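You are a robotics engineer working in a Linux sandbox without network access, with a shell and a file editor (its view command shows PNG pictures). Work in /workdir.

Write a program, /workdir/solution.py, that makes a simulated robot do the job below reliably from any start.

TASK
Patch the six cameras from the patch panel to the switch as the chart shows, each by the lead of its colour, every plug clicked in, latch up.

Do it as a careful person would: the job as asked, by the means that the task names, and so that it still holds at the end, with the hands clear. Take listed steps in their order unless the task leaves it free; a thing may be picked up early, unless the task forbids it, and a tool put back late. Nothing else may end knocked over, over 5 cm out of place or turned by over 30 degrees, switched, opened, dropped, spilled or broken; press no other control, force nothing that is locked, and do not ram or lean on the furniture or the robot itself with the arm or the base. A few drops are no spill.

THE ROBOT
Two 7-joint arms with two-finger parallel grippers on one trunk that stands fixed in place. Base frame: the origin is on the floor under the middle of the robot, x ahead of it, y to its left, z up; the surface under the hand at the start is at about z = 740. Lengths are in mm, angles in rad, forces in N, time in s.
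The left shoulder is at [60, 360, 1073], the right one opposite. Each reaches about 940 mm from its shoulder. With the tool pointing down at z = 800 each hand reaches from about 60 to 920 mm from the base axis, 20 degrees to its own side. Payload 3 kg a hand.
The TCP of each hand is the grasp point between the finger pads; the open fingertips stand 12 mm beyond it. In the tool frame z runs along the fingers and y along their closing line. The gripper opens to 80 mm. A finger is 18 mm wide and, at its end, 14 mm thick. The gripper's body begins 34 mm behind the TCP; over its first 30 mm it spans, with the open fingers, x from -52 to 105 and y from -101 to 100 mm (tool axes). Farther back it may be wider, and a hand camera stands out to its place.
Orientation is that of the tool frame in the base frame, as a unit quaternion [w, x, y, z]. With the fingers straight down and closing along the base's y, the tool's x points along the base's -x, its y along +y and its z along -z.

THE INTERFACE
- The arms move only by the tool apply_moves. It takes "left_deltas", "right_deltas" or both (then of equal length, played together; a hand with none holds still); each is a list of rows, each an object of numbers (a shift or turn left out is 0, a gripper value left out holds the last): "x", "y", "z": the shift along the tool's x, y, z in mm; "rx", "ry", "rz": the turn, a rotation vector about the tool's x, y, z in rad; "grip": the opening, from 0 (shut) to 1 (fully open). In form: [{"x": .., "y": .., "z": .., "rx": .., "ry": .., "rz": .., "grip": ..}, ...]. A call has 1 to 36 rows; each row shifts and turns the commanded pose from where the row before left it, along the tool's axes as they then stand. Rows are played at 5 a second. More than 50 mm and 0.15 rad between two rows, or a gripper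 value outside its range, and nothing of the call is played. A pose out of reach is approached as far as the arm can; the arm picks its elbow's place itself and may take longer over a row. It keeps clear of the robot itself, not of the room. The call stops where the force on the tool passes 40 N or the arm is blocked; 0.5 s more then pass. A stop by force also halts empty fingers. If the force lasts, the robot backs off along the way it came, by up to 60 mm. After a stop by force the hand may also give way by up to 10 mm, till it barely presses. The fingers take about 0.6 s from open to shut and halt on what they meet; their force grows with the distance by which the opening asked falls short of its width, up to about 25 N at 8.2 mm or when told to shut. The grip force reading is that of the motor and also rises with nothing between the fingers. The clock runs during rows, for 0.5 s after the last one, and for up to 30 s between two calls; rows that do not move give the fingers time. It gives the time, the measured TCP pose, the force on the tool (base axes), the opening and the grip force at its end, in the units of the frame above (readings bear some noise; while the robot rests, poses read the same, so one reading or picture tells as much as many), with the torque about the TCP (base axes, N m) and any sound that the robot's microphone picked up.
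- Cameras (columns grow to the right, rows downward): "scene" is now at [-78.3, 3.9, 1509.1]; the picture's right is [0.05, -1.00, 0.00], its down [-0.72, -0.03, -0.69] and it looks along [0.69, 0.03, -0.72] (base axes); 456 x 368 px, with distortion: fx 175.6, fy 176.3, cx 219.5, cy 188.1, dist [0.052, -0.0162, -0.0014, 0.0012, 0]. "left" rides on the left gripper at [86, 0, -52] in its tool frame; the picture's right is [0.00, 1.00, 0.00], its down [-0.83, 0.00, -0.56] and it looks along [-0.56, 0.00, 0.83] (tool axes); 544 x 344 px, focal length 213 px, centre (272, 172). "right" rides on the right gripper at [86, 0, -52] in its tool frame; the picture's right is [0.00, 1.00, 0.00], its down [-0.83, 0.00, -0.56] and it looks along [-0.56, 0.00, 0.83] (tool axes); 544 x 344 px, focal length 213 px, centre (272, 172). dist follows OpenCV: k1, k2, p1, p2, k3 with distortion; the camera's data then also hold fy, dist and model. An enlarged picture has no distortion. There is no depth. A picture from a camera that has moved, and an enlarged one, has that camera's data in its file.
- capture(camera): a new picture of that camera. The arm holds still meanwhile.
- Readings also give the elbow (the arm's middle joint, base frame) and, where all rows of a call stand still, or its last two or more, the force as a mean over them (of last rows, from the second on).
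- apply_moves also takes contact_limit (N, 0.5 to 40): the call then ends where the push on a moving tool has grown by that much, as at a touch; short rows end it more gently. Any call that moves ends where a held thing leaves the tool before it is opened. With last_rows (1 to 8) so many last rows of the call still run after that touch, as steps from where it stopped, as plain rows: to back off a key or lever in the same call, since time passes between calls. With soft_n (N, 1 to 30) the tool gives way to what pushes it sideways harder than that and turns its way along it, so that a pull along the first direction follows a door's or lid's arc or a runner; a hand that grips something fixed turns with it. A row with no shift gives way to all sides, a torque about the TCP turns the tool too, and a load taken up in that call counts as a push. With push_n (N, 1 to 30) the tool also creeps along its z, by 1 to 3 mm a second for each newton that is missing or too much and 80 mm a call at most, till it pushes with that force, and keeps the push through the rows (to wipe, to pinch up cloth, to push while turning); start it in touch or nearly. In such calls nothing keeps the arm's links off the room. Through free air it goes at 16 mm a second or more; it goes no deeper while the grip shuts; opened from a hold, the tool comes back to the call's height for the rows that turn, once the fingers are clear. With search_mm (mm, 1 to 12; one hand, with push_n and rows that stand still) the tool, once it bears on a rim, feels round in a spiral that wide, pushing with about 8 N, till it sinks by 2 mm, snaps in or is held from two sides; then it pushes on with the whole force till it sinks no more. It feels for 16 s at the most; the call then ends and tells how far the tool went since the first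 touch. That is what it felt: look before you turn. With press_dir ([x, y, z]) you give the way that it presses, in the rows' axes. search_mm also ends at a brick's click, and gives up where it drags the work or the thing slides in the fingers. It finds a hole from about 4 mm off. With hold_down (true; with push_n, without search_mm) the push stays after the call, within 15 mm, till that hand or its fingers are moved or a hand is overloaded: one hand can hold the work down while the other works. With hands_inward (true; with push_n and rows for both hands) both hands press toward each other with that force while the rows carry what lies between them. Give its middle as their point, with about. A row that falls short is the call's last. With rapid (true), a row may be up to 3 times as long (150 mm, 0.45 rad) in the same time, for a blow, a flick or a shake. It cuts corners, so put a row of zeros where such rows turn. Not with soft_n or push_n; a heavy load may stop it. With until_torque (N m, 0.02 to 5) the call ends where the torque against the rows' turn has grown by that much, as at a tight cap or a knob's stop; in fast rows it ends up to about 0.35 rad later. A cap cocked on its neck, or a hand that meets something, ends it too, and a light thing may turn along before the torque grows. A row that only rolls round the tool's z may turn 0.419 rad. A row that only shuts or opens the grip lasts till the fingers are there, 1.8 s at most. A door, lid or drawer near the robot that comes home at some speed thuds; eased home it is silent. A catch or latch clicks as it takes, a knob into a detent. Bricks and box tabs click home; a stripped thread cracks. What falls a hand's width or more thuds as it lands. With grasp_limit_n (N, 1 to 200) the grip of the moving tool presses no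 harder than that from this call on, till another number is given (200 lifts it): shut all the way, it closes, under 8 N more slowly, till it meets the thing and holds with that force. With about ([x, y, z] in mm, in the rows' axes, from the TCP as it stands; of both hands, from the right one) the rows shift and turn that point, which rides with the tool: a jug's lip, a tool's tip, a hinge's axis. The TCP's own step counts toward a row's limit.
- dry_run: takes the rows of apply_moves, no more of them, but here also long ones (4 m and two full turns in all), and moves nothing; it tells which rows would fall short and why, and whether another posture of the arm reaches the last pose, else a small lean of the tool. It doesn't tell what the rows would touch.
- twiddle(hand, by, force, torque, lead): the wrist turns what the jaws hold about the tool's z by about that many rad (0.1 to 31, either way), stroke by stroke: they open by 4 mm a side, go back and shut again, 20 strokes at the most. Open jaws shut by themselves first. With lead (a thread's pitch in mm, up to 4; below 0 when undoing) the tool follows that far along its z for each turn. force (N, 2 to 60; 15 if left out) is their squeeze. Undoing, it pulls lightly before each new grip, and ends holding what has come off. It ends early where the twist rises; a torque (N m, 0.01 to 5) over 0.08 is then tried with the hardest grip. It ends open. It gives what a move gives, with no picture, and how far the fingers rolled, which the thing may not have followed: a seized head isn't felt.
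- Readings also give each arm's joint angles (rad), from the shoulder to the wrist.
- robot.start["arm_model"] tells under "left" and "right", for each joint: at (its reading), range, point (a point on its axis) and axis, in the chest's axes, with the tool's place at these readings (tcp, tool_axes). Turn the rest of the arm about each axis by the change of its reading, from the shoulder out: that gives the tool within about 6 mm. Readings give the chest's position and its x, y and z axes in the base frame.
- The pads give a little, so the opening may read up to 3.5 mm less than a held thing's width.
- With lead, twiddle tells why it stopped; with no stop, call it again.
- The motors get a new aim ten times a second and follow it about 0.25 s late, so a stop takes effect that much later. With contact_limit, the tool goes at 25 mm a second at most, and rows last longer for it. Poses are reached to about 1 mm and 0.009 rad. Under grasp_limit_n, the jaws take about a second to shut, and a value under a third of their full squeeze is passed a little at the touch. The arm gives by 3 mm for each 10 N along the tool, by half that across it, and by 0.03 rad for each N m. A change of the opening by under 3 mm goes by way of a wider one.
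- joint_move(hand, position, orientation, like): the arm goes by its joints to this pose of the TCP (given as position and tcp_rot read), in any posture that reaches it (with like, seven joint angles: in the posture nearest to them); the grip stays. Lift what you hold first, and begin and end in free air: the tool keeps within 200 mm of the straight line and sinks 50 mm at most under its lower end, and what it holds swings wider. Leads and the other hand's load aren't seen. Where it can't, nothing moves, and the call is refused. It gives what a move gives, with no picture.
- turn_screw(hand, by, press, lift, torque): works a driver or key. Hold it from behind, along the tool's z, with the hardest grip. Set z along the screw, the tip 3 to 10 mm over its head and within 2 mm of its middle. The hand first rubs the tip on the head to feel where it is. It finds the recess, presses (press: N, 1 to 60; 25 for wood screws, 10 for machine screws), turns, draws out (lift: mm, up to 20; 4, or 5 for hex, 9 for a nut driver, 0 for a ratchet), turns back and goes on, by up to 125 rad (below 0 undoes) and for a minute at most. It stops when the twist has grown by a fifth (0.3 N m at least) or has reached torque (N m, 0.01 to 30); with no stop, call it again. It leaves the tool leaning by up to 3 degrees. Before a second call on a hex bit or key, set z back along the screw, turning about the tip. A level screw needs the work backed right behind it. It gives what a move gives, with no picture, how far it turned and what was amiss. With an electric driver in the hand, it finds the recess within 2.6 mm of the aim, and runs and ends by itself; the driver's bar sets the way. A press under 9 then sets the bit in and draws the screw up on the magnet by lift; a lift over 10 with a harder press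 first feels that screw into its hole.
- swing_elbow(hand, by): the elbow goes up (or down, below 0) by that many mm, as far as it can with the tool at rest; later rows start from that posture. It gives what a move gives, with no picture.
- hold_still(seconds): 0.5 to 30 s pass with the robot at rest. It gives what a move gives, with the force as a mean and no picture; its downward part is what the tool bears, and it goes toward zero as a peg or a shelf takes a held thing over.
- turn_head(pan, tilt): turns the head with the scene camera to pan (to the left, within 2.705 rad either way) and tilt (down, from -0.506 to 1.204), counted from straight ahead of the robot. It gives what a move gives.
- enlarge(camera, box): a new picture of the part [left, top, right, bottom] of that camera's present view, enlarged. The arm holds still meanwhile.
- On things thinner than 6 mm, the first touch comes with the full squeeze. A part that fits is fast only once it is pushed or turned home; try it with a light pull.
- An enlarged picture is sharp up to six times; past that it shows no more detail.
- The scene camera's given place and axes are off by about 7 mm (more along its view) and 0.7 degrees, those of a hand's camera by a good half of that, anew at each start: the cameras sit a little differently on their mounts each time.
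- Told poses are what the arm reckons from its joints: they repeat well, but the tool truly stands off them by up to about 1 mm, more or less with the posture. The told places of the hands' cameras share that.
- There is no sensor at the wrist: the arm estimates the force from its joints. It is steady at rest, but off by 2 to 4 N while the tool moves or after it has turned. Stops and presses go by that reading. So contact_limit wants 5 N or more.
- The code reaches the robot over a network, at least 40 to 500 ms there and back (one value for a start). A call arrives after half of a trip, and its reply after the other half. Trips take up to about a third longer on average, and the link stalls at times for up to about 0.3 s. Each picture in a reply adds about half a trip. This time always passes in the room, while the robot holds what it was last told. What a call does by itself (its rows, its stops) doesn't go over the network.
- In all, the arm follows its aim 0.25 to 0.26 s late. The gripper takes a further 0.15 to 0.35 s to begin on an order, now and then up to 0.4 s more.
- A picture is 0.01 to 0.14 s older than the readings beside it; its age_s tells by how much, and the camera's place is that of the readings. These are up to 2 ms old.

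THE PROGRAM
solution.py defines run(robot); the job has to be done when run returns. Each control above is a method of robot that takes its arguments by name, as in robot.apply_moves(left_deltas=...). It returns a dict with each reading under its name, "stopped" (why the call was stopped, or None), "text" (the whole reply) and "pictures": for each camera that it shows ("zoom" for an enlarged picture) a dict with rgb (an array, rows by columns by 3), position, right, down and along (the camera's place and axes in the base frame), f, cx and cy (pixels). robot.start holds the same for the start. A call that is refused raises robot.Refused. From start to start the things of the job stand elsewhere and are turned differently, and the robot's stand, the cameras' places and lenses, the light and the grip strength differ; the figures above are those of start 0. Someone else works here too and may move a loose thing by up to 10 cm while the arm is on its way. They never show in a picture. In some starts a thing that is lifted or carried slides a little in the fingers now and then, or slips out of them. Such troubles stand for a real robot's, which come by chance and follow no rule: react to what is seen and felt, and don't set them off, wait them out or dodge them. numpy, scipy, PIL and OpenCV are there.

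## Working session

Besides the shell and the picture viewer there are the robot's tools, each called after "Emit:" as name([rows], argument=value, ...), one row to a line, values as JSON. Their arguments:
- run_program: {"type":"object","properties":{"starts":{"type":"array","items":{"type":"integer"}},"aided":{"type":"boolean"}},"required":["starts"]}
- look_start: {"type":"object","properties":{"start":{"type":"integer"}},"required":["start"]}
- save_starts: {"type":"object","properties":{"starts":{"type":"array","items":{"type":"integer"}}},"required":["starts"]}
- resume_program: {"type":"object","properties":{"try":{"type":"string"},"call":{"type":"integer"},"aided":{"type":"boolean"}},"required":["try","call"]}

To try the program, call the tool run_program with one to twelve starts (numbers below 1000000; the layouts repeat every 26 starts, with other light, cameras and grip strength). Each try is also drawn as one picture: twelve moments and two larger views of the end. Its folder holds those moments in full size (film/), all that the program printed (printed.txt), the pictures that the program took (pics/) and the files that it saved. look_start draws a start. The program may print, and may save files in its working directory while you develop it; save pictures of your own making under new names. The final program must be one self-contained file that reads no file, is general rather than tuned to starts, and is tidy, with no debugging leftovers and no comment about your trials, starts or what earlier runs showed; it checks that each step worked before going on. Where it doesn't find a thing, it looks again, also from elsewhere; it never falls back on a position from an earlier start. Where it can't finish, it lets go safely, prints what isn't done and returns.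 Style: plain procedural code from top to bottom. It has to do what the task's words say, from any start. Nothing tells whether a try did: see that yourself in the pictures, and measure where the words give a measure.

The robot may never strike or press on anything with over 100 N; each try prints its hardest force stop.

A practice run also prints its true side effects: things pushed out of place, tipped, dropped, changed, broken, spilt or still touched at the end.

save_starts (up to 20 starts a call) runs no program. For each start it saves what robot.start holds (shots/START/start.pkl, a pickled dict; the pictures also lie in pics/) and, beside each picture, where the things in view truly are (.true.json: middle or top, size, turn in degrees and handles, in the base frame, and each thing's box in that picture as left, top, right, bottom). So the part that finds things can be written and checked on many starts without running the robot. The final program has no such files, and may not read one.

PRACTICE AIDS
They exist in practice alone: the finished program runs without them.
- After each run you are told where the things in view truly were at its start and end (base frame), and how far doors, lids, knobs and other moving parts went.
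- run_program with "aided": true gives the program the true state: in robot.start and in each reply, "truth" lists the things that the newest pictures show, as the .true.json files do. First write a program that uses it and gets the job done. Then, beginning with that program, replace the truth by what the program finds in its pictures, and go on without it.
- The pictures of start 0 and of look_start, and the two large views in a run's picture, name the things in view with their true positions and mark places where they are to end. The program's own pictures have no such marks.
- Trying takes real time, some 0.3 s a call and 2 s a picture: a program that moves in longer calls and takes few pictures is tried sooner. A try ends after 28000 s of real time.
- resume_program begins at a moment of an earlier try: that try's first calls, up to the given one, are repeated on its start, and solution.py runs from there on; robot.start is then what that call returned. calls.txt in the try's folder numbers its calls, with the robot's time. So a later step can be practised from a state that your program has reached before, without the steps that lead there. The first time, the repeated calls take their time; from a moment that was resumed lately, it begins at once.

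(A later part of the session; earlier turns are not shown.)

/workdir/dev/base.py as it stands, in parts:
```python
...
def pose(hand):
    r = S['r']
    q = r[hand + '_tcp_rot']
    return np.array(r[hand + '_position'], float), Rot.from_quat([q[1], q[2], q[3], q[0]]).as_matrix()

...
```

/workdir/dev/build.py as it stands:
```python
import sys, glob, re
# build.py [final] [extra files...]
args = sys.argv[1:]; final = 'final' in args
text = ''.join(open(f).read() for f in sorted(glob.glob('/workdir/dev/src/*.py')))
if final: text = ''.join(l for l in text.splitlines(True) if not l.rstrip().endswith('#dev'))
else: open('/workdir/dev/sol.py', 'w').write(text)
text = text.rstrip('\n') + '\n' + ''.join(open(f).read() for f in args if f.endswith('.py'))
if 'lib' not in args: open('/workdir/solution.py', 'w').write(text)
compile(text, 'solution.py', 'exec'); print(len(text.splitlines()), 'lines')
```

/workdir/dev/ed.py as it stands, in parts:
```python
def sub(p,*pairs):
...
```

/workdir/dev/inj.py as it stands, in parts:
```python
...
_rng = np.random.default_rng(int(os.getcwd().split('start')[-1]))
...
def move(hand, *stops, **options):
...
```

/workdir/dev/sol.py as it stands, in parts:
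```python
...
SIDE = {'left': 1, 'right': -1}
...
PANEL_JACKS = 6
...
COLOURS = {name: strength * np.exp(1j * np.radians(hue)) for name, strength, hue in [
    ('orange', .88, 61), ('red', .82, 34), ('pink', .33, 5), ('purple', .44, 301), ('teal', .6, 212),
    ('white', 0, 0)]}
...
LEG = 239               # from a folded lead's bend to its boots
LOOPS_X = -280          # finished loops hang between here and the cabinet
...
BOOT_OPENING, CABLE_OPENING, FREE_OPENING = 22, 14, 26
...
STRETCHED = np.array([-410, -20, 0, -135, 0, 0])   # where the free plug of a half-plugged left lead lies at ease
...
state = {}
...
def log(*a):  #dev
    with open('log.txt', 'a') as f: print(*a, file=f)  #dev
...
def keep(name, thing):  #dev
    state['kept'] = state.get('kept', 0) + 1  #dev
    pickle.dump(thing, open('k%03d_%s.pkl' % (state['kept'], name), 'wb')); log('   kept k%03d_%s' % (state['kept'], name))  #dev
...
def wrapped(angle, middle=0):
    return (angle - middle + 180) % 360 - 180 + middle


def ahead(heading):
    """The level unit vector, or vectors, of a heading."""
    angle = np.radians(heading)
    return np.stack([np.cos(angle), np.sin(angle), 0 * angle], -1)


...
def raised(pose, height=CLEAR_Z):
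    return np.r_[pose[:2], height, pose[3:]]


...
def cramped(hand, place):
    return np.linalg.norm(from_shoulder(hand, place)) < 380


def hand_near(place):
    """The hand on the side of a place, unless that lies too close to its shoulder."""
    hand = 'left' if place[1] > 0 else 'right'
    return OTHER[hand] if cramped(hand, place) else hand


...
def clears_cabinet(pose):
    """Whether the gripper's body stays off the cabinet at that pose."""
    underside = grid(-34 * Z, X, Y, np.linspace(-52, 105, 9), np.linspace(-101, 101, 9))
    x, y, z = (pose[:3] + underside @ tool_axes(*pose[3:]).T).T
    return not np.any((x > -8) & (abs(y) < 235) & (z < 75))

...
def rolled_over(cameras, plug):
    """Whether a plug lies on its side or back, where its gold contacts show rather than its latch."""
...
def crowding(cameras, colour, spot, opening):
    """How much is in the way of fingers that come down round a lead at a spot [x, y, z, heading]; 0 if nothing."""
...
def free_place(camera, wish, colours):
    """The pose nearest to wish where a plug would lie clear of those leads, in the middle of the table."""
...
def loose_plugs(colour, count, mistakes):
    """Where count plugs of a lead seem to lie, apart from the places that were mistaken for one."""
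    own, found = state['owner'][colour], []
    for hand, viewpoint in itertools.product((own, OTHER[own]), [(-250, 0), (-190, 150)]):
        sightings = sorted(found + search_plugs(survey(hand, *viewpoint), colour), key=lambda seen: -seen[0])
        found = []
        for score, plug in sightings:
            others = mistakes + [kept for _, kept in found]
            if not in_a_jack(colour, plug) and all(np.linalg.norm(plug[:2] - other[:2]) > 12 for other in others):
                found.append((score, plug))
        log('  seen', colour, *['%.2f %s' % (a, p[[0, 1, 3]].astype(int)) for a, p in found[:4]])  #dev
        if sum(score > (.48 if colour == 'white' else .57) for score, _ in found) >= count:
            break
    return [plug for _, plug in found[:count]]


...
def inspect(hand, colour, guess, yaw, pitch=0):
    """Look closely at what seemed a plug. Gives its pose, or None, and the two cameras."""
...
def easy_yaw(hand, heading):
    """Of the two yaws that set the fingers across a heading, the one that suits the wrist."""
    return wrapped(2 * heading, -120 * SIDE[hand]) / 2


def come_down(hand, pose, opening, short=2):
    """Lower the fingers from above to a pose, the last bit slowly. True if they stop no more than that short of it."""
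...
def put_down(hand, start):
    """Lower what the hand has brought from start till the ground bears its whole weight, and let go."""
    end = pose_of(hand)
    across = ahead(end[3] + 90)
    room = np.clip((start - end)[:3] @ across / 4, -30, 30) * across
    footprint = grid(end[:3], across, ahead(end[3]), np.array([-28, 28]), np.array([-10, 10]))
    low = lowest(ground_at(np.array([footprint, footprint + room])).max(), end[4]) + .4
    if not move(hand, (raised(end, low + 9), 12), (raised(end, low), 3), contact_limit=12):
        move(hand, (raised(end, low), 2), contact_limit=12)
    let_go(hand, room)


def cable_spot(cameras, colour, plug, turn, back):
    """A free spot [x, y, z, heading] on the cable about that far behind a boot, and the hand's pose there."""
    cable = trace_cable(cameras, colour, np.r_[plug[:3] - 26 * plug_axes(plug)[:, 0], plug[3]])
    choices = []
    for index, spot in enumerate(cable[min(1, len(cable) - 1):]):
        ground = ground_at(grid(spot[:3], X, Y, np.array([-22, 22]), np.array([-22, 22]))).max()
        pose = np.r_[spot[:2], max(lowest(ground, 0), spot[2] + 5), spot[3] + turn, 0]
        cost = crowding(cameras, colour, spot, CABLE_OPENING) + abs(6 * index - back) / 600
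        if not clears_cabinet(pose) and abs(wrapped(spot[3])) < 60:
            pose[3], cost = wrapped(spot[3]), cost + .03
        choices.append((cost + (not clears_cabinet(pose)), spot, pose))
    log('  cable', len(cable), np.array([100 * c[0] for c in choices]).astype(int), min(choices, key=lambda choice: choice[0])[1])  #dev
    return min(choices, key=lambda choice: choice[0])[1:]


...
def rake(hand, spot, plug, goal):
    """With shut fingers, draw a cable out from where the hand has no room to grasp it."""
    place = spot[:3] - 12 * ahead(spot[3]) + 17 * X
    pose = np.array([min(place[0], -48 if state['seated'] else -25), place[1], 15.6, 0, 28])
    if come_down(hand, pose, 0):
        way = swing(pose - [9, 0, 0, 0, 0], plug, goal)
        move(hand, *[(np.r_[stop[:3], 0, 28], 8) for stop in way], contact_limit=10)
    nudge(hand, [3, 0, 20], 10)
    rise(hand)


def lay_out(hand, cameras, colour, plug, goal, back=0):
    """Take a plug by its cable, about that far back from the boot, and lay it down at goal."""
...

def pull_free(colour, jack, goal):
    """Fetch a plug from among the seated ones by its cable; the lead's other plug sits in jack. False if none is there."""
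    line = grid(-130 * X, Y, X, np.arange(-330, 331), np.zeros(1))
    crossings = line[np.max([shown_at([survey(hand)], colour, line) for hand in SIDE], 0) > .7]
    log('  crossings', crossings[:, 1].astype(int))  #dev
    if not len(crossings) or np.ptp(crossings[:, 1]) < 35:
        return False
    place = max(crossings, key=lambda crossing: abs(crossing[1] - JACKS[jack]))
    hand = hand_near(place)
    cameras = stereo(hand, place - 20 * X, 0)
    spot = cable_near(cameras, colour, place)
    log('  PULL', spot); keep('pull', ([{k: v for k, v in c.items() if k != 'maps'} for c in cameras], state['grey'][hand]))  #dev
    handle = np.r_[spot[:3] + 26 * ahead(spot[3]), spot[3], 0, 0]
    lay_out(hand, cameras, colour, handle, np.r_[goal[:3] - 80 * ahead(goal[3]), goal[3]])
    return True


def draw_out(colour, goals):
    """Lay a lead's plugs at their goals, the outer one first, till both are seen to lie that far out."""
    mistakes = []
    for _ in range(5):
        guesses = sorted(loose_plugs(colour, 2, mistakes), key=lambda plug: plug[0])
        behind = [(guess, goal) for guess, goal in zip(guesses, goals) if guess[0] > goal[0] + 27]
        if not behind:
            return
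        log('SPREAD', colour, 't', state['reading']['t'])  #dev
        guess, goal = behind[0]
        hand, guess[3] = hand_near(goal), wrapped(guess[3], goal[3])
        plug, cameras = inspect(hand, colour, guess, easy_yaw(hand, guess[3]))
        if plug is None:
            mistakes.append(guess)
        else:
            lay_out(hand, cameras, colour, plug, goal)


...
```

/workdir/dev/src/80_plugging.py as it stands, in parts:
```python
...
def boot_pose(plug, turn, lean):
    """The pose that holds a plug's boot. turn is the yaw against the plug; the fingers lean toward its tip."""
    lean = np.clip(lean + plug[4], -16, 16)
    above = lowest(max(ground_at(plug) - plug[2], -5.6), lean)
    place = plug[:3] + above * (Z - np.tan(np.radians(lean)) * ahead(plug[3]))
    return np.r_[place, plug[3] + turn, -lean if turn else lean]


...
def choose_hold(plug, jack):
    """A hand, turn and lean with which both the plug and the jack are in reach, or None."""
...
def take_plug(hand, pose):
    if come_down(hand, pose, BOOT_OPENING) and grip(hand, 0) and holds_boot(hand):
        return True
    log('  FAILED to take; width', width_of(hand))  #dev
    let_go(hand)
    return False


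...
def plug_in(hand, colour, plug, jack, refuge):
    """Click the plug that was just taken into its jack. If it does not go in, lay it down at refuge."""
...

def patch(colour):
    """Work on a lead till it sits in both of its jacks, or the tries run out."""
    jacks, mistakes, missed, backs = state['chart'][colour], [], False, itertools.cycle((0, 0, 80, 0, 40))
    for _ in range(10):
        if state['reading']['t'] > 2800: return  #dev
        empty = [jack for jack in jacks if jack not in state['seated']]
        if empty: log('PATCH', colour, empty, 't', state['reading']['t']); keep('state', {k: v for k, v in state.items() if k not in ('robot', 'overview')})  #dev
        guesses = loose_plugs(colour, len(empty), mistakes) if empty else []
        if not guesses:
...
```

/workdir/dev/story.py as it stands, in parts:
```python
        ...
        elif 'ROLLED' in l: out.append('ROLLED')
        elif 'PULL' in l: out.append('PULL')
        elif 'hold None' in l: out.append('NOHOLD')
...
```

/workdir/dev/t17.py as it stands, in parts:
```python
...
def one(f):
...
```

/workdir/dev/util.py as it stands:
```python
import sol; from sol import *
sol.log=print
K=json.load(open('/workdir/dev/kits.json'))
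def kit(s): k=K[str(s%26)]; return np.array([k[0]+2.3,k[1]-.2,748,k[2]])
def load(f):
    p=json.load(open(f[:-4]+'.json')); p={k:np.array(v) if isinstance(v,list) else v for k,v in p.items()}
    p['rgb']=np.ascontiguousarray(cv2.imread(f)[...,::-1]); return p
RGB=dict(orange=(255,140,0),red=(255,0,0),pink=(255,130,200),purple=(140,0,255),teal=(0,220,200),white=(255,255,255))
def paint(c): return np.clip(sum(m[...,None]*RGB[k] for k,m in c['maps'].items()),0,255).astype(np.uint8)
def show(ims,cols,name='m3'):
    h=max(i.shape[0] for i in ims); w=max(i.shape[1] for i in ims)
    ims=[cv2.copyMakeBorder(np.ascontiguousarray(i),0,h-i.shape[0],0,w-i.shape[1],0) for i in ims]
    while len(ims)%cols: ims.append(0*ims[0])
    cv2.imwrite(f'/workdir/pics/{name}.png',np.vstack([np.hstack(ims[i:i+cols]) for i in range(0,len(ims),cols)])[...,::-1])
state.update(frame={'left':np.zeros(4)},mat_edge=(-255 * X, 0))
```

```bash
cd /workdir/dev; python3 - <<'E'
from ed import sub
sub('75',('''    if not move(hand, (raised(end, low + 9)''','''    while not clears_cabinet(raised(end, low)):
        low += 3
    if not move(hand, (raised(end, low + 9)'''),
('''        if not clears_cabinet(pose) and abs(wrapped(spot[3])) < 60:
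            pose[3], cost = wrapped(spot[3]), cost + .03
''','''        facing = wrapped(2 * spot[3]) / 2
        if not clears_cabinet(pose) and abs(facing) < 60:
            pose[3], cost = facing, cost + .03
'''),
("    if come_down(hand, pose, 0):","    if come_down(hand, pose, 0, short=6):"),
('''    for _ in range(5):
        guesses = sorted(''','''    for back in (0, 0, 0, 40, 80):
        guesses = sorted('''),
("            lay_out(hand, cameras, colour, plug, goal)\n","            lay_out(hand, cameras, colour, plug, goal, back)\n"),
('''def pull_free(''','''def turn_over(colour, guess, twin):
    """Flip a loose lead that lies on its back, by carrying one plug across its twin."""
    hand = hand_near(guess)
    plug, cameras = inspect(hand, colour, guess, easy_yaw(hand, guess[3]))
    log('  TURNOVER')  #dev
    if plug is not None:
        heading = plug[3] + 25 * np.sign((twin - plug)[:3] @ ahead(plug[3] + 90))
        lay_out(hand, cameras, colour, plug, np.r_[twin[:3] + LEG * (ahead(heading) - ahead(plug[3])), heading])


def pull_free('''))
s=open('src/80_plugging.py').read()
s=s[:s.index('def patch(')]+'''def next_jack(colour, empty):
    """The jack to fill next, and the side (1 for the left) on which the rest of the lead lies."""
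    if len(empty) == 2:
        side = SIDE[state['owner'][colour]]
        return empty[side < 0], side
    return empty[0], -1 if empty[0] < PANEL_JACKS else 1


def patch(colour):
    """Work on a lead till it sits in both of its jacks, or the tries run out."""
    jacks, mistakes, missed, backs = state['chart'][colour], [], False, itertools.cycle((0, 0, 80, 0, 40))
    for _ in range(12):
        if state['reading']['t'] > 3000: return  #dev
        empty = [jack for jack in jacks if jack not in state['seated']]
        if empty: log('PATCH', colour, empty, 't', state['reading']['t']); keep('state', {k: v for k, v in state.items() if k not in ('robot', 'overview')})  #dev
        guesses = loose_plugs(colour, len(empty), mistakes) if empty else []
        if not guesses:
            return
        guess, (jack, side) = guesses[-1], next_jack(colour, empty)
        guess[3] = wrapped(guess[3], -80 * side)   # so that it turns to the cabinet away from the rest of its lead
        hold = choose_hold(guess, jack)
        log('  hold', hold, 'jack', jack)  #dev
        hand = hold[0] if hold else hand_near(guess)
        view = boot_pose(guess, hold[1], hold[2] * cramped(hand, guess))[3:] if hold else [easy_yaw(hand, guess[3])]
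        plug, cameras = inspect(hand, colour, guess, *view)
        at_ease, obstacles = STRETCHED * [1, side, 1, side, 1, 1], set(COLOURS) - {colour}
        if plug is None:
            pulled = len(empty) == 1 and pull_free(colour, sum(jacks) - jack, at_ease)
            mistakes = [] if pulled else mistakes + [guess]
            continue
        mistakes, rolled = [], rolled_over(cameras, plug)
        log('  crowding %.2f' % crowding(cameras, colour, plug, BOOT_OPENING))  #dev
        awkward = rolled or abs(plug[4]) > 18 or crowding(cameras, colour, plug, BOOT_OPENING) > .035
        if len(empty) == 2:
            at_ease = np.r_[LOOPS_X - 50 if rolled else plug[0], plug[1:3], side * min(side * plug[3], -115), 0, 0]
            obstacles.add(colour)
        refuge = free_place(state['overview'], at_ease, obstacles)
        if rolled and len(guesses) == 2 and plug[0] < LOOPS_X:
            turn_over(colour, guesses[0], plug)
        elif awkward or missed or not hold:
            lay_out(hand, cameras, colour, plug, refuge, next(backs))
            missed = False
        elif take_plug(hand, boot_pose(plug, *hold[1:])):
            plug_in(hand, colour, plug, jack, plug if len(empty) == 2 else refuge)
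        else:
            missed = True

'''
open('src/80_plugging.py','w').write(s)
sub('70',('''    return [plug for _, plug in found[:count]]''','''    return sorted((plug for _, plug in found[:count]), key=lambda plug: plug[0])'''),
('seem to lie, apart from the places that were mistaken for one.','seem to lie, the outer one first, apart from places that were mistaken for one.'))
sub('75',("sorted(loose_plugs(colour, 2, mistakes), key=lambda plug: plug[0])","loose_plugs(colour, 2, mistakes)"))
E
cat inj.py
```

```text
# dev: drop the plug at a random point of some carries
import sys
_rng = np.random.default_rng(int(os.getcwd().split('start')[-1]))
_drops = {'plug_in': set(_rng.choice(13, 3, replace=False)), 'lay_out': set(_rng.choice(12, 1))}
_count, _move = {'plug_in': -1, 'lay_out': -1}, move
def move(hand, *stops, **options):
    who = sys._getframe(1).f_code.co_name
    if who in _count:
        _count[who] += 1
        if _count[who] in _drops[who]:
            share = _rng.random()
            part = stops[1][0] + share * (stops[-1][0] - stops[1][0])
            log('  INJECT%d' % (10 * share))
            _move(hand, *stops[:1 + (who == 'plug_in')], (part, 25)); grip(hand, 40); grip(hand, 40)
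            nudge(hand, 15 * Z, 10); grip(hand, 0)
            return False
    return _move(hand, *stops, **options)
```

```bash
cd /workdir/runs; grep -o "heard: [a-z ,]*" 0[23]*/log.txt | sed 's/.*heard/heard/' | sort | uniq -c; grep -n "pop" 0[123]*/log.txt | sed -E 's/ el \[.*q \[[^]]*\]//; s/ +/ /g' | cut -c1-230 | head -20
```

```text
      1 heard: pop
    406 heard: snap
      3 heard: thud
033_start30/log.txt:1224: right t 1658.1 aim [ -46.6 -163.8 44.8 0.1 10.9] err [ 4.6 -0.1 0.2 0. -0. ] F [-0.1, -0.2, 0.3] w 5.5 ['heard: pop', "stopped in row 5 (right hand): the force on the tool changed by as much as was asked;
```

```bash
cd /workdir/dev; sed "s/_rng.choice(13, 3, replace=False)/_rng.choice(15, 2, replace=False)/; s/, 'lay_out': set(_rng.choice(12, 1))/, 'lay_out': set()/" inj.py > inj3.py; cat >> inj3.py <<'E'
_fails, _misses, _n, _feel, _take = set(_rng.choice(15, 2, replace=False)), set(_rng.choice(6, 1)), [-1, -1], feel_into, take_plug
def feel_into(*a):
    _n[0] += 1
    return log('  INJECTSLIDE') if _n[0] in _fails else _feel(*a)
def take_plug(*a):
    _n[1] += 1
    return log('  INJECTMISS') if _n[1] in _misses else _take(*a)
E
sed -i "s/        elif 'PULL' in l/        elif 'TURNOVER' in l: out.append('TURNOVER')\n&/" story.py; python3 build.py inj3.py
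```

```text
1290 lines
```

Emit:
run_program(starts=[301,302,303,304,305,306,307,308])

```text
start 301: the program ran to its end; ended at 3186 s after 1761 calls; force stops 0; side effects: none; picture: runs/037_start301/film.png
truly, at the start (base frame, mm): orange patch lead middle [601.0, -322.0, 751.0]; first orange patch plug middle [577.0, -181.0, 753.0], turned 1.0 degrees; second orange patch plug middle [619.0, -181.0, 753.0], turned 1.0 degrees; purple patch lead middle [523.0, 63.0, 751.0]; first purple patch plug middle [505.0, -79.0, 753.0], turned -179.0 degrees; second purple patch plug middle [547.0, -79.0, 753.0], turned -179.0 degrees; red patch lead middle [671.0, -321.0, 751.0]; first red patch plug middle [647.0, -180.0, 753.0], turned 1.0 degrees; second red patch plug middle [689.0, -179.0, 753.0], turned 1.0 degrees; white patch lead middle [593.0, 64.0, 751.0]; first white patch plug middle [575.0, -78.0, 753.0], turned -179.0 degrees; second white patch plug middle [617.0, -77.0, 753.0], turned -179.0 degrees; pink patch lead middle [663.0, 65.0, 751.0]; first pink patch plug middle [645.0, -77.0, 753.0], turned -179.0 degrees; second pink patch plug middle [687.0, -76.0, 753.0], turned -179.0 degrees; teal patch lead middle [530.0, -324.0, 751.0]
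truly, at the end (base frame, mm): orange patch lead middle [574.0, -68.0, 768.0]; first orange patch plug middle [692.0, 55.0, 786.0], turned -83.0 degrees; second orange patch plug middle [717.0, -160.0, 786.0], turned -83.0 degrees; purple patch lead middle [582.0, -110.0, 772.0]; first purple patch plug middle [724.0, -215.0, 786.0], turned -83.0 degrees; second purple patch plug middle [695.0, 27.0, 786.0], turned -83.0 degrees; red patch lead middle [522.0, -199.0, 758.0]; first red patch plug middle [382.0, -100.0, 747.0], turned 9.0 degrees; second red patch plug middle [714.0, -132.0, 786.0], turned -83.0 degrees; white patch lead middle [589.0, -163.0, 768.0]; first white patch plug middle [731.0, -271.0, 786.0], turned -83.0 degrees; second white patch plug middle [702.0, -29.0, 786.0], turned -83.0 degrees; pink patch lead middle [491.0, -54.0, 757.0]; first pink patch plug middle [336.0, -197.0, 748.0], turned 151.0 degrees; second pink patch plug middle [705.0, -56.0, 786.0], turned -83.0 degrees; teal patch lead middle [590.0, -203.0, 770.0]
Not done: the red lead is not in panel jack 3, counted from the left.
Not done: the pink lead is not in switch port 3, counted from the left.

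start 302: the program ran to its end; ended at 2062 s after 1167 calls; force stops 0; side effects: none; picture: runs/037_start302/film.png
truly, at the start (base frame, mm): orange patch lead middle [638.0, -170.0, 751.0]; first orange patch plug middle [620.0, -28.0, 753.0], turned -1.0 degrees; second orange patch plug middle [662.0, -29.0, 753.0], turned -1.0 degrees; purple patch lead middle [576.0, 218.0, 751.0]; first purple patch plug middle [552.0, 77.0, 753.0], turned 179.0 degrees; second purple patch plug middle [594.0, 76.0, 753.0], turned 179.0 degrees; red patch lead middle [708.0, -171.0, 751.0]; first red patch plug middle [690.0, -29.0, 753.0], turned -1.0 degrees; second red patch plug middle [732.0, -30.0, 753.0], turned -1.0 degrees; white patch lead middle [646.0, 217.0, 751.0]; first white patch plug middle [622.0, 76.0, 753.0], turned 179.0 degrees; second white patch plug middle [664.0, 75.0, 753.0], turned 179.0 degrees; pink patch lead middle [716.0, 215.0, 751.0]; first pink patch plug middle [692.0, 74.0, 753.0], turned 179.0 degrees; second pink patch plug middle [734.0, 73.0, 753.0], turned 179.0 degrees; teal patch lead middle [568.0, -168.0, 751.0]
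truly, at the end (base frame, mm): orange patch lead middle [650.0, 101.0, 771.0]; first orange patch plug middle [783.0, 213.0, 786.0], turned -91.0 degrees; second orange patch plug middle [779.0, -3.0, 786.0], turned -91.0 degrees; purple patch lead middle [652.0, 76.0, 776.0]; first purple patch plug middle [778.0, -59.0, 786.0], turned -91.0 degrees; second purple patch plug middle [783.0, 185.0, 786.0], turned -91.0 degrees; red patch lead middle [643.0, 92.0, 768.0]; first red patch plug middle [782.0, 157.0, 786.0], turned -91.0 degrees; second red patch plug middle [779.0, 25.0, 786.0], turned -91.0 degrees; white patch lead middle [651.0, 10.0, 770.0]; first white patch plug middle [777.0, -115.0, 786.0], turned -91.0 degrees; second white patch plug middle [781.0, 129.0, 786.0], turned -91.0 degrees; pink patch lead middle [642.0, 42.0, 767.0]; first pink patch plug middle [778.0, -31.0, 786.0], turned -91.0 degrees; second pink patch plug middle [781.0, 101.0, 786.0], turned -91.0 degrees; teal patch lead middle [647.0, -36.0, 770.0]
All six leads are patched; every plug is fast and shows in its jack.

start 303: the program ran to its end; ended at 1672 s after 910 calls; force stops 0; side effects: none; picture: runs/037_start303/film.png
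truly, at the start (base frame, mm): orange patch lead middle [616.0, -226.0, 751.0]; first orange patch plug middle [593.0, -85.0, 753.0], turned 1.0 degrees; second orange patch plug middle [635.0, -85.0, 753.0], turned 1.0 degrees; purple patch lead middle [540.0, 159.0, 751.0]; first purple patch plug middle [521.0, 17.0, 753.0], turned -179.0 degrees; second purple patch plug middle [563.0, 18.0, 753.0], turned -179.0 degrees; red patch lead middle [686.0, -225.0, 751.0]; first red patch plug middle [663.0, -84.0, 753.0], turned 1.0 degrees; second red patch plug middle [705.0, -84.0, 753.0], turned 1.0 degrees; white patch lead middle [610.0, 160.0, 751.0]; first white patch plug middle [591.0, 18.0, 753.0], turned -179.0 degrees; second white patch plug middle [633.0, 19.0, 753.0], turned -179.0 degrees; pink patch lead middle [680.0, 161.0, 751.0]; first pink patch plug middle [661.0, 19.0, 753.0], turned -179.0 degrees; second pink patch plug middle [703.0, 20.0, 753.0], turned -179.0 degrees; teal patch lead middle [546.0, -228.0, 751.0]
truly, at the end (base frame, mm): orange patch lead middle [617.0, 49.0, 771.0]; first orange patch plug middle [747.0, 161.0, 786.0], turned -89.0 degrees; second orange patch plug middle [750.0, -55.0, 786.0], turned -89.0 degrees; purple patch lead middle [620.0, 10.0, 774.0]; first purple patch plug middle [751.0, -111.0, 786.0], turned -89.0 degrees; second purple patch plug middle [748.0, 133.0, 786.0], turned -89.0 degrees; red patch lead middle [612.0, 36.0, 767.0]; first red patch plug middle [748.0, 105.0, 786.0], turned -89.0 degrees; second red patch plug middle [750.0, -27.0, 786.0], turned -89.0 degrees; white patch lead middle [622.0, -48.0, 770.0]; first white patch plug middle [752.0, -167.0, 786.0], turned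 -89.0 degrees; second white patch plug middle [749.0, 77.0, 786.0], turned -89.0 degrees; pink patch lead middle [612.0, -12.0, 766.0]; first pink patch plug middle [751.0, -83.0, 786.0], turned -89.0 degrees; second pink patch plug middle [749.0, 49.0, 786.0], turned -89.0 degrees; teal patch lead middle [620.0, -92.0, 770.0]
All six leads are patched; every plug is fast and shows in its jack.

start 304: the program ran to its end; ended at 1686 s after 944 calls; force stops 0; side effects: none; picture: runs/037_start304/film.png
truly, at the start (base frame, mm): orange patch lead middle [594.0, -215.0, 751.0]; first orange patch plug middle [577.0, -72.0, 753.0], turned -2.0 degrees; second orange patch plug middle [619.0, -74.0, 753.0], turned -2.0 degrees; purple patch lead middle [536.0, 174.0, 751.0]; first purple patch plug middle [511.0, 33.0, 753.0], turned 178.0 degrees; second purple patch plug middle [553.0, 32.0, 753.0], turned 178.0 degrees; red patch lead middle [664.0, -217.0, 751.0]; first red patch plug middle [647.0, -75.0, 753.0], turned -2.0 degrees; second red patch plug middle [689.0, -76.0, 753.0], turned -2.0 degrees; white patch lead middle [606.0, 172.0, 751.0]; first white patch plug middle [581.0, 31.0, 753.0], turned 178.0 degrees; second white patch plug middle [623.0, 30.0, 753.0], turned 178.0 degrees; pink patch lead middle [676.0, 169.0, 751.0]; first pink patch plug middle [650.0, 29.0, 753.0], turned 178.0 degrees; second pink patch plug middle [692.0, 27.0, 753.0], turned 178.0 degrees; teal patch lead middle [524.0, -212.0, 751.0]
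truly, at the end (base frame, mm): orange patch lead middle [608.0, 61.0, 771.0]; first orange patch plug middle [744.0, 166.0, 786.0], turned -92.0 degrees; second orange patch plug middle [737.0, -50.0, 786.0], turned -92.0 degrees; purple patch lead middle [610.0, 21.0, 778.0]; first purple patch plug middle [735.0, -106.0, 786.0], turned -92.0 degrees; second purple patch plug middle [743.0, 138.0, 786.0], turned -92.0 degrees; red patch lead middle [602.0, 44.0, 767.0]; first red patch plug middle [742.0, 110.0, 786.0], turned -92.0 degrees; second red patch plug middle [738.0, -22.0, 786.0], turned -92.0 degrees; white patch lead middle [609.0, -35.0, 769.0]; first white patch plug middle [733.0, -162.0, 786.0], turned -92.0 degrees; second white patch plug middle [741.0, 82.0, 786.0], turned -92.0 degrees; pink patch lead middle [601.0, -2.0, 766.0]; first pink patch plug middle [736.0, -78.0, 786.0], turned -92.0 degrees; second pink patch plug middle [740.0, 54.0, 786.0], turned -92.0 degrees; teal patch lead middle [605.0, -78.0, 770.0]
All six leads are patched; every plug is fast and shows in its jack.

start 305: the program ran to its end; ended at 1356 s after 834 calls; force stops 0; side effects: none; picture: runs/037_start305/film.png
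truly, at the start (base frame, mm): orange patch lead middle [639.0, -177.0, 751.0]; first orange patch plug middle [620.0, -35.0, 753.0], turned -1.0 degrees; second orange patch plug middle [662.0, -36.0, 753.0], turned -1.0 degrees; purple patch lead middle [575.0, 211.0, 751.0]; first purple patch plug middle [552.0, 70.0, 753.0], turned 179.0 degrees; second purple patch plug middle [594.0, 69.0, 753.0], turned 179.0 degrees; red patch lead middle [709.0, -178.0, 751.0]; first red patch plug middle [690.0, -36.0, 753.0], turned -1.0 degrees; second red patch plug middle [732.0, -37.0, 753.0], turned -1.0 degrees; white patch lead middle [645.0, 210.0, 751.0]; first white patch plug middle [622.0, 69.0, 753.0], turned 179.0 degrees; second white patch plug middle [664.0, 68.0, 753.0], turned 179.0 degrees; pink patch lead middle [715.0, 209.0, 751.0]; first pink patch plug middle [692.0, 67.0, 753.0], turned 179.0 degrees; second pink patch plug middle [734.0, 67.0, 753.0], turned 179.0 degrees; teal patch lead middle [569.0, -176.0, 751.0]
truly, at the end (base frame, mm): orange patch lead middle [650.0, 95.0, 769.0]; first orange patch plug middle [782.0, 206.0, 786.0], turned -91.0 degrees; second orange patch plug middle [779.0, -10.0, 786.0], turned -91.0 degrees; purple patch lead middle [652.0, 67.0, 774.0]; first purple patch plug middle [778.0, -66.0, 786.0], turned -91.0 degrees; second purple patch plug middle [782.0, 178.0, 786.0], turned -91.0 degrees; red patch lead middle [653.0, 74.0, 768.0]; first red patch plug middle [779.0, 18.0, 786.0], turned -91.0 degrees; second red patch plug middle [781.0, 150.0, 786.0], turned -91.0 degrees; white patch lead middle [651.0, 3.0, 770.0]; first white patch plug middle [777.0, -122.0, 786.0], turned -91.0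 degrees; second white patch plug middle [781.0, 122.0, 786.0], turned -91.0 degrees; pink patch lead middle [642.0, 35.0, 767.0]; first pink patch plug middle [778.0, -38.0, 786.0], turned -91.0 degrees; second pink patch plug middle [780.0, 94.0, 786.0], turned -91.0 degrees; teal patch lead middle [647.0, -44.0, 770.0]
All six leads are patched; every plug is fast and shows in its jack.

start 306: the program ran to its end; ended at 1566 s after 942 calls; force stops 0; side effects: none; picture: runs/037_start306/film.png
truly, at the start (base frame, mm): orange patch lead middle [584.0, -223.0, 751.0]; first orange patch plug middle [569.0, -81.0, 753.0], turned -2.0 degrees; second orange patch plug middle [611.0, -83.0, 753.0], turned -2.0 degrees; purple patch lead middle [530.0, 165.0, 751.0]; first purple patch plug middle [503.0, 25.0, 753.0], turned 178.0 degrees; second purple patch plug middle [545.0, 23.0, 753.0], turned 178.0 degrees; red patch lead middle [654.0, -226.0, 751.0]; first red patch plug middle [639.0, -84.0, 753.0], turned -2.0 degrees; second red patch plug middle [681.0, -86.0, 753.0], turned -2.0 degrees; white patch lead middle [600.0, 162.0, 751.0]; first white patch plug middle [573.0, 22.0, 753.0], turned 178.0 degrees; second white patch plug middle [615.0, 20.0, 753.0], turned 178.0 degrees; pink patch lead middle [670.0, 160.0, 751.0]; first pink patch plug middle [643.0, 19.0, 753.0], turned 178.0 degrees; second pink patch plug middle [685.0, 17.0, 753.0], turned 178.0 degrees; teal patch lead middle [514.0, -221.0, 751.0]
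truly, at the end (base frame, mm): orange patch lead middle [601.0, 50.0, 770.0]; first orange patch plug middle [737.0, 156.0, 786.0], turned -92.0 degrees; second orange patch plug middle [728.0, -60.0, 786.0], turned -92.0 degrees; purple patch lead middle [603.0, 17.0, 773.0]; first purple patch plug middle [726.0, -116.0, 786.0], turned -92.0 degrees; second purple patch plug middle [736.0, 128.0, 786.0], turned -92.0 degrees; red patch lead middle [595.0, 37.0, 766.0]; first red patch plug middle [735.0, 100.0, 786.0], turned -92.0 degrees; second red patch plug middle [729.0, -32.0, 786.0], turned -92.0 degrees; white patch lead middle [600.0, -45.0, 769.0]; first white patch plug middle [723.0, -172.0, 786.0], turned -92.0 degrees; second white patch plug middle [734.0, 72.0, 786.0], turned -92.0 degrees; pink patch lead middle [593.0, -8.0, 766.0]; first pink patch plug middle [727.0, -88.0, 786.0], turned -92.0 degrees; second pink patch plug middle [732.0, 44.0, 786.0], turned -92.0 degrees; teal patch lead middle [596.0, -91.0, 769.0]
All six leads are patched; every plug is fast and shows in its jack.

start 307: the program ran to its end; ended at 3187 s after 1586 calls; force stops 0; side effects: none; picture: runs/037_start307/film.png
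truly, at the start (base frame, mm): orange patch lead middle [595.0, -326.0, 751.0]; first orange patch plug middle [572.0, -185.0, 753.0], turned 1.0 degrees; second orange patch plug middle [614.0, -184.0, 753.0], turned 1.0 degrees; purple patch lead middle [518.0, 59.0, 751.0]; first purple patch plug middle [500.0, -83.0, 753.0], turned -179.0 degrees; second purple patch plug middle [542.0, -82.0, 753.0], turned -179.0 degrees; red patch lead middle [665.0, -325.0, 751.0]; first red patch plug middle [642.0, -184.0, 753.0], turned 1.0 degrees; second red patch plug middle [684.0, -183.0, 753.0], turned 1.0 degrees; white patch lead middle [589.0, 60.0, 751.0]; first white patch plug middle [570.0, -81.0, 753.0], turned -179.0 degrees; second white patch plug middle [612.0, -81.0, 753.0], turned -179.0 degrees; pink patch lead middle [659.0, 62.0, 751.0]; first pink patch plug middle [640.0, -80.0, 753.0], turned -179.0 degrees; second pink patch plug middle [682.0, -79.0, 753.0], turned -179.0 degrees; teal patch lead middle [525.0, -327.0, 751.0]
truly, at the end (base frame, mm): orange patch lead middle [598.0, -55.0, 771.0]; first orange patch plug middle [726.0, 62.0, 786.0], turned -89.0 degrees; second orange patch plug middle [730.0, -154.0, 786.0], turned -89.0 degrees; purple patch lead middle [600.0, -83.0, 777.0]; first purple patch plug middle [731.0, -210.0, 786.0], turned -89.0 degrees; second purple patch plug middle [727.0, 34.0, 786.0], turned -89.0 degrees; red patch lead middle [566.0, -76.0, 764.0]; first red patch plug middle [729.0, -126.0, 786.0], turned -89.0 degrees; second red patch plug middle [551.0, 74.0, 754.0], turned 5.0 degrees; white patch lead middle [601.0, -142.0, 770.0]; first white patch plug middle [732.0, -266.0, 786.0],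 turned -89.0 degrees; second white patch plug middle [728.0, -22.0, 786.0], turned -89.0 degrees; pink patch lead middle [592.0, -122.0, 765.0]; first pink patch plug middle [730.0, -182.0, 786.0], turned -89.0 degrees; second pink patch plug middle [728.0, -50.0, 786.0], turned -89.0 degrees; teal patch lead middle [599.0, -188.0, 771.0]
Not done: the red lead is not in panel jack 3, counted from the left.

start 308: the program ran to its end; ended at 1409 s after 859 calls; force stops 0; side effects: none; picture: runs/037_start308/film.png
truly, at the start (base frame, mm): orange patch lead middle [587.0, -219.0, 751.0]; first orange patch plug middle [569.0, -77.0, 753.0], turned -1.0 degrees; second orange patch plug middle [611.0, -78.0, 753.0], turned -1.0 degrees; purple patch lead middle [526.0, 169.0, 751.0]; first purple patch plug middle [501.0, 28.0, 753.0], turned 179.0 degrees; second purple patch plug middle [543.0, 27.0, 753.0], turned 179.0 degrees; red patch lead middle [657.0, -220.0, 751.0]; first red patch plug middle [639.0, -78.0, 753.0], turned -1.0 degrees; second red patch plug middle [681.0, -79.0, 753.0], turned -1.0 degrees; white patch lead middle [596.0, 167.0, 751.0]; first white patch plug middle [571.0, 26.0, 753.0], turned 179.0 degrees; second white patch plug middle [613.0, 26.0, 753.0], turned 179.0 degrees; pink patch lead middle [666.0, 166.0, 751.0]; first pink patch plug middle [641.0, 25.0, 753.0], turned 179.0 degrees; second pink patch plug middle [683.0, 24.0, 753.0], turned 179.0 degrees; teal patch lead middle [517.0, -217.0, 751.0]
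truly, at the end (base frame, mm): orange patch lead middle [598.0, 55.0, 771.0]; first orange patch plug middle [733.0, 163.0, 786.0], turned -91.0 degrees; second orange patch plug middle [728.0, -53.0, 786.0], turned -91.0 degrees; purple patch lead middle [601.0, 20.0, 774.0]; first purple patch plug middle [727.0, -109.0, 786.0], turned -91.0 degrees; second purple patch plug middle [732.0, 135.0, 786.0], turned -91.0 degrees; red patch lead middle [593.0, 41.0, 766.0]; first red patch plug middle [731.0, 107.0, 786.0], turned -91.0 degrees; second red patch plug middle [728.0, -25.0, 786.0], turned -91.0 degrees; white patch lead middle [600.0, -39.0, 770.0]; first white patch plug middle [725.0, -165.0, 786.0], turned -91.0 degrees; second white patch plug middle [731.0, 79.0, 786.0], turned -91.0 degrees; pink patch lead middle [591.0, -6.0, 767.0]; first pink patch plug middle [727.0, -81.0, 786.0], turned -91.0 degrees; second pink patch plug middle [730.0, 51.0, 786.0], turned -91.0 degrees; teal patch lead middle [596.0, -86.0, 770.0]
All six leads are patched; every plug is fast and shows in its jack.
```

```bash
cd /workdir/dev; python3 story.py '037*' | sed -E 's/( s(te|or|re|pu|wh|pi))+/ S/'
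```

```text
037_start301 S CAUGHT_SHIFT NOCABLE spu CAUGHT_SHIFT NOCABLE spu CAUGHT_SHIFT NOCABLE spu CAUGHT_SHIFT NOCABLE swh swh CAUGHT_SHIFT NOCABLE swh CAUGHT_SHIFT NOCABLE swh CAUGHT_SHIFT NOCABLE swh CAUGHT_SHIFT NOCABLE spi CAUGHT_SHIFT spi CAUGHT_SHIFT spi spi CAUGHT_SHIFT spi CAUGHT_SHIFT | pi4,8@539 NOHOLD LAY CAUGHT_SHIFT | pi4,8@568 NOHOLD LAY CAUGHT_SHIFT | pi4,8@588 NOHOLD LAY | pi4,8@617 NOHOLD LAY | pi4,8@645 CAUGHT_SHIFT NOTAKE | pi4,8@661 LAY | pi4,8@683 CAUGHT_SHIFT NOTAKE | pi4,8@700 LAY | pi4,8@723 LAY | pi4,8@749 INJECTMISS | pi4,8@756 LAY | pi4,8@785 | re2,6@826 | re2@873 LAY | re2@917 INJECTSLIDE NOPLUG(12.8) | re2@980 INJECT8 NOPLUG(0.0) jack2(2,0.00) | re2@1044 NOHOLD LAY | re2@1114 ROLLED LAY | re2@1164 ROLLED LAY | re2@1215 NOTAKE | re2@1249 LAY | re2@1292 NOTAKE | re2@1324 LAY | re2@1375 NOTAKE | wh3,11@1409 LAY | wh3,11@1443 CAUGHT_SHIFT NOTAKE | wh3,11@1459 LAY CAUGHT_SHIFT NOCABLE | wh3,11@1475 x x x | wh11@1565 | or0,7@1612 LAY NOCABLE | or0,7@1638 LAY | or0,7@1673 INJECT7 NOPLUG(0.0) jack7(2,0.04) | or0,7@1728 x | or0@1769 LAY | or0@1814 CAUGHT_SHIFT NOTAKE | or0@1841 LAY | or0@1880 CAUGHT_SHIFT NOPLUG(12.4) | or0@1945 INJECTSLIDE NOPLUG(12.8) | or0@2018 | te5,12@2085 | te5@2134 CAUGHT_SHIFT NOPLUG(12.8) | te5@2195 CAUGHT_SHIFT NOPLUG(12.8) | te5@2265 thud x | pu1,9@2333 LAY | pu1,9@2384 | pu9@2424 | CHECK@2468 jack2(2,0.00) jack8(2,0.00) | pi8@2534 LAY | pi8@2582 CAUGHT_SHIFT FOLLOW[-4.9, -1.7, 0.0, 1.4, 0.93] LAY | pi8@2654 CAUGHT_SHIFT FOLLOW[-4.6, -1.9, 0.0, 1.5, 0.94] LAY | pi8@2716 CAUGHT_SHIFT FOLLOW[-2.0, -0.4, 0.0, 0.4, 0.93] CAUGHT_SHIFT FOLLOW[-2.2, -0.6, 0.0, 0.5, 0.92] LAY | pi8@2793 LAY CAUGHT_SHIFT NOCABLE | pi8@2823 LAY CAUGHT_SHIFT NOCABLE | pi8@2852 LAY CAUGHT_SHIFT NOCABLE | pi8@2881 LAY | pi8@2929 LAY CAUGHT_SHIFT NOCABLE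 | pi8@2958 LAY | CHECK@3012 FOLLOW[-10.1, -4.6, 0.0, 2.9, 0.94] jack2(2,0.00) jack8(2,0.00) | CHECK@3080 jack2(2,0.00) jack8(2,0.00) CAUGHT_SHIFT CAUGHT_SHIFT | END@3186

037_start302 S CAUGHT_SHIFT ste sor sor sre sre spu spu swh swh spi spi | pi4,8@430 | pi8@478 CAUGHT_SHIFT NOTAKE | pi8@498 LAY CAUGHT_SHIFT NOCABLE | pi8@522 CAUGHT_SHIFT NOPLUG(12.6) | pi8@583 INJECTMISS | pi8@602 LAY | pi8@640 | re2,6@687 | re2@727 LAY | re2@768 CAUGHT_SHIFT INJECTSLIDE NOPLUG(12.5) | re2@849 | wh3,11@903 NOTAKE | wh3,11@925 LAY | wh3,11@958 | wh11@997 ROLLED LAY CAUGHT_SHIFT NOCABLE | wh11@1021 ROLLED LAY CAUGHT_SHIFT NOCABLE | wh11@1049 ROLLED LAY CAUGHT_SHIFT NOCABLE | wh11@1077 ROLLED LAY CAUGHT_SHIFT NOCABLE | wh11@1104 CAUGHT_SHIFT ROLLED LAY | wh11@1180 | or0,7@1229 | or0@1268 LAY | or0@1309 | te5,12@1366 CAUGHT_SHIFT NOTAKE | te5,12@1390 LAY CAUGHT_SHIFT NOCABLE | te5,12@1406 CAUGHT_SHIFT NOPLUG(12.5) | te5,12@1462 INJECT1 thud NOPLUG(0.0) jack12(-14,0.00) | te5,12@1522 INJECTSLIDE NOPLUG(12.2) | te5,12@1578 | te5@1633 INJECT2 thud NOPLUG(0.0) jack5(2,0.00) | te5@1681 LAY | te5@1730 | pu1,9@1781 | pu9@1823 CAUGHT_SHIFT NOTAKE | pu9@1843 LAY CAUGHT_SHIFT NOCABLE | pu9@1869 CAUGHT_SHIFT NOPLUG(12.5) | pu9@1935 | CHECK@1986 | END@2062

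037_start303 S | pi4,8@479 | pi8@529 INJECTMISS | pi8@544 LAY | pi8@604 | re2,6@659 | re2@713 LAY | re2@758 INJECT8 NOPLUG(0.0) jack2(2,0.00) | re2@816 NOHOLD LAY | re2@888 | wh3,11@944 INJECT1 NOPLUG(0.0) jack3(2,0.06) | wh3,11@990 LAY | wh3,11@1027 | wh11@1072 INJECTSLIDE NOPLUG(12.6) | wh11@1136 | or0,7@1193 INJECTSLIDE NOPLUG(12.6) | or0,7@1250 LAY | or0,7@1301 | or0@1346 | te5,12@1397 | te5@1446 | pu1,9@1493 | pu9@1539 | CHECK@1588 | END@1672

037_start304 S | pi4,8@464 INJECTMISS | pi4,8@480 LAY | pi4,8@508 | pi8@548 | re2,6@591 x x x x | re2@698 LAY | re2@740 | wh3,11@788 | wh11@826 | or0,7@873 | or0@914 LAY | or0@957 | te5,12@1003 INJECT2 NOPLUG(0.0) FOLLOW[1.2, 0.6, 0.0, -0.1, 0.98] jack12(-14,0.00) | te5,12@1059 | te5@1101 INJECT7 NOPLUG(0.0) jack5(-14,0.00) | te5@1154 NOHOLD LAY | te5@1208 INJECTSLIDE NOPLUG(12.6) | te5@1274 | pu1,9@1328 x NOPLUG(12.0) | pu1,9@1404 LAY | pu1,9@1445 INJECTSLIDE NOPLUG(12.6) | pu1,9@1498 | pu9@1550 OOR | CHECK@1607 FOLLOW[1.3, 0.2, 0.0, -0.1, 0.97] | END@1686

037_start305 S | pi4,8@410 INJECTSLIDE NOPLUG(12.4) | pi4,8@461 | pi8@507 | re2,6@548 INJECTMISS | re2,6@557 LAY | re2,6@592 LAY | re2,6@622 | re2@659 INJECT0 NOPLUG(0.0) jack2(2,0.00) | re2@704 | wh3,11@763 | wh11@801 | or0,7@848 | or0@887 LAY | or0@928 | te5,12@974 INJECT6 NOPLUG(3.4) | te5,12@1035 INJECTSLIDE NOPLUG(12.6) | te5,12@1104 | te5@1156 | pu1,9@1198 | pu9@1238 | CHECK@1281 | END@1356

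037_start306 S | pi4,8@475 INJECT9 NOPLUG(0.0) jack4(2,0.01) | pi4,8@524 NOHOLD LAY | pi4,8@553 | pi8@591 | re2,6@634 | re2@673 LAY | re2@716 INJECTMISS | re2@733 LAY | re2@775 | wh3,11@822 INJECTSLIDE NOPLUG(12.6) | wh3,11@873 | wh11@924 INJECTSLIDE NOPLUG(12.6) | wh11@986 SLIP | or0,7@1038 | or0@1079 LAY | or0@1121 | te5,12@1169 INJECT8 NOPLUG(0.0) jack12(-14,0.00) | te5,12@1229 NOHOLD LAY | te5,12@1270 NOTAKE | te5,12@1289 LAY | te5,12@1319 | te5@1358 | pu1,9@1405 | pu9@1444 | CHECK@1490 | END@1566

037_start307 S CAUGHT_SHIFT NOCABLE ste CAUGHT_SHIFT NOCABLE ste ste CAUGHT_SHIFT NOCABLE ste CAUGHT_SHIFT NOCABLE sor CAUGHT_SHIFT NOCABLE sor CAUGHT_SHIFT NOCABLE sor sor sre sre CAUGHT_SHIFT CAUGHT_SHIFT spu CAUGHT_SHIFT NOCABLE spu CAUGHT_SHIFT NOCABLE spu spu CAUGHT_SHIFT NOCABLE spu CAUGHT_SHIFT NOCABLE swh CAUGHT_SHIFT NOCABLE swh CAUGHT_SHIFT NOCABLE swh swh CAUGHT_SHIFT NOCABLE swh CAUGHT_SHIFT NOCABLE spi CAUGHT_SHIFT spi CAUGHT_SHIFT spi spi CAUGHT_SHIFT spi CAUGHT_SHIFT FOLLOW[1.2, 0.5, 0.0, -0.0, 0.92] | pi4,8@738 NOHOLD LAY CAUGHT_SHIFT | pi4,8@771 NOHOLD LAY CAUGHT_SHIFT | pi4,8@792 NOHOLD LAY | pi4,8@822 NOHOLD LAY | pi4,8@852 CAUGHT_SHIFT NOTAKE | pi4,8@871 LAY | pi4,8@896 | pi8@936 LAY | pi8@990 INJECTSLIDE NOPLUG(12.8) | pi8@1059 | re2,6@1118 INJECTMISS | re2,6@1128 LAY | re2,6@1170 LAY | re2,6@1207 LAY | re2,6@1247 x x x | re2@1349 CAUGHT_SHIFT NOTAKE | re2@1372 LAY CAUGHT_SHIFT NOCABLE | re2@1398 x NOPLUG(12.5) FOLLOW[1.2, 0.0, 0.0, -0.1, 0.92] | re2@1480 CAUGHT_SHIFT NOTAKE | re2@1517 LAY | re2@1563 thud LAY | re2@1615 ROLLED LAY CAUGHT_SHIFT NOCABLE | wh3,11@1644 CAUGHT_SHIFT CAUGHT_SHIFT fit8 | wh3,11@1706 fit40 LAY | wh3,11@1748 LAY | wh3,11@1783 | wh11@1822 | or0,7@1873 LAY | or0,7@1910 | or0@1953 CAUGHT_SHIFT NOTAKE | or0@1976 LAY CAUGHT_SHIFT NOCABLE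 | or0@2006 CAUGHT_SHIFT NOPLUG(12.8) | or0@2076 CAUGHT_SHIFT NOTAKE | or0@2112 LAY CAUGHT_SHIFT NOCABLE | or0@2140 INJECT2 thud NOPLUG(0.0) jack0(2,0.01) | or0@2195 CAUGHT_SHIFT NOTAKE | or0@2233 LAY CAUGHT_SHIFT NOCABLE | or0@2281 x | te5,12@2350 LAY | te5,12@2392 INJECTSLIDE NOPLUG(12.8) FOLLOW[1.2, 0.0, 0.0, 0.1, 0.92] | te5,12@2448 | te5@2501 CAUGHT_SHIFT NOTAKE | te5@2525 LAY CAUGHT_SHIFT NOCABLE | te5@2554 INJECT1 NOPLUG(0.0) FOLLOW[1.2, 0.0, 0.0, 0.1, 0.91] jack5(-10,0.00) | te5@2613 CAUGHT_SHIFT NOPLUG(12.8) | te5@2677 CAUGHT_SHIFT NOPLUG(12.8) FOLLOW[1.5, 0.1, 0.0, 0.1, 0.91] | te5@2748 | pu1,9@2804 ROLLED LAY | pu1,9@2862 thud | pu9@2904 | CHECK@2954 FOLLOW[1.2, -0.1, 0.0, 0.1, 0.91] jack2(2,0.00) | CHECK@3028 FOLLOW[1.2, 0.0, 0.0, 0.1, 0.91] jack2(2,0.00) | CHECK@3100 jack2(2,0.00) | END@3187

037_start308 S | pi4,8@447 | pi8@491 INJECTMISS | pi8@504 LAY | pi8@552 INJECTSLIDE NOPLUG(12.8) | pi8@615 | re2,6@665 | re2@704 LAY | re2@745 x | wh3,11@794 | wh11@834 | or0,7@880 INJECTSLIDE NOPLUG(12.8) | or0,7@934 LAY | or0,7@980 INJECT2 NOPLUG(0.0) jack7(2,0.04) | or0,7@1031 | or0@1071 INJECT0 thud NOPLUG(0.0) jack0(2,0.01) | or0@1115 | te5,12@1160 | te5@1208 | pu1,9@1252 | pu9@1290 | CHECK@1334 | END@1409
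```

```bash
cd /workdir/dev; cat > t27.py <<'E'
import sys,glob,re
from util import *
for d in sorted(glob.glob('/workdir/runs/03[237]_start*')):
    G=[l.split()[1:] for l in open(d+'/log.txt') if l.startswith('   glance')]
    if not G: continue
    print(d[14:],*['%s n%d fit %s'%(h,len(f),np.round(100*np.percentile(f,[0,10,50,100])).astype(int)) for h in ('left','right') for f in [[float(g[1]) for g in G if g[0]==h]] if f])
ims=[]
for s in (301,302,307):
    fs=sorted(glob.glob('/workdir/runs/037_start%d/k*glance.pkl'%s))
    for f in fs[::len(fs)//3][:3]:
        c,seen,known=pickle.load(open(f,'rb'))
        g=lambda a:cv2.cvtColor(cv2.resize(np.uint8(np.clip(a*1.5,0,255)),None,fx=2.5,fy=2),cv2.COLOR_GRAY2RGB)
        im=np.zeros((330,510,3),np.uint8); r=cv2.resize(c['rgb'],None,fx=.9,fy=.9)[:200,:510]; im[:r.shape[0],:r.shape[1]]=r; im[200:282,:500]=g(seen); im[285:327,87:87+325]=g(known)
        cv2.putText(im,f[23:31],(3,12),0,.45,(255,255,0),1); ims.append(im)
show(ims,3)
E
python3 t27.py
```

```text
033_start30 left n94 fit [33 89 91 92] right n69 fit [66 72 78 85]
033_start40 left n45 fit [14 82 85 90] right n43 fit [80 85 87 92]
033_start41 left n47 fit [19 86 88 91] right n50 fit [17 71 76 82]
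033_start42 left n48 fit [26 73 83 90] right n47 fit [31 82 84 88]
033_start43 left n43 fit [30 91 93 94] right n57 fit [19 74 77 79]
033_start44 left n48 fit [ 6 73 79 92] right n40 fit [84 85 89 91]
033_start45 left n33 fit [77 80 87 89] right n37 fit [ 7 62 72 87]
033_start46 left n53 fit [11 87 90 92] right n54 fit [35 83 86 90]
037_start301 left n63 fit [33 87 90 92] right n94 fit [62 66 72 77]
037_start302 left n49 fit [68 70 78 80] right n48 fit [78 79 83 85]
037_start303 left n47 fit [90 90 92 94] right n48 fit [74 78 80 84]
037_start304 left n43 fit [85 87 90 95] right n53 fit [63 71 74 79]
037_start305 left n47 fit [89 90 91 93] right n41 fit [74 76 78 80]
037_start306 left n51 fit [89 91 92 93] right n49 fit [81 85 88 90]
037_start307 left n40 fit [82 84 88 92] right n40 fit [72 76 78 80]
037_start308 left n48 fit [90 91 92 94] right n42 fit [76 80 81 84]
```

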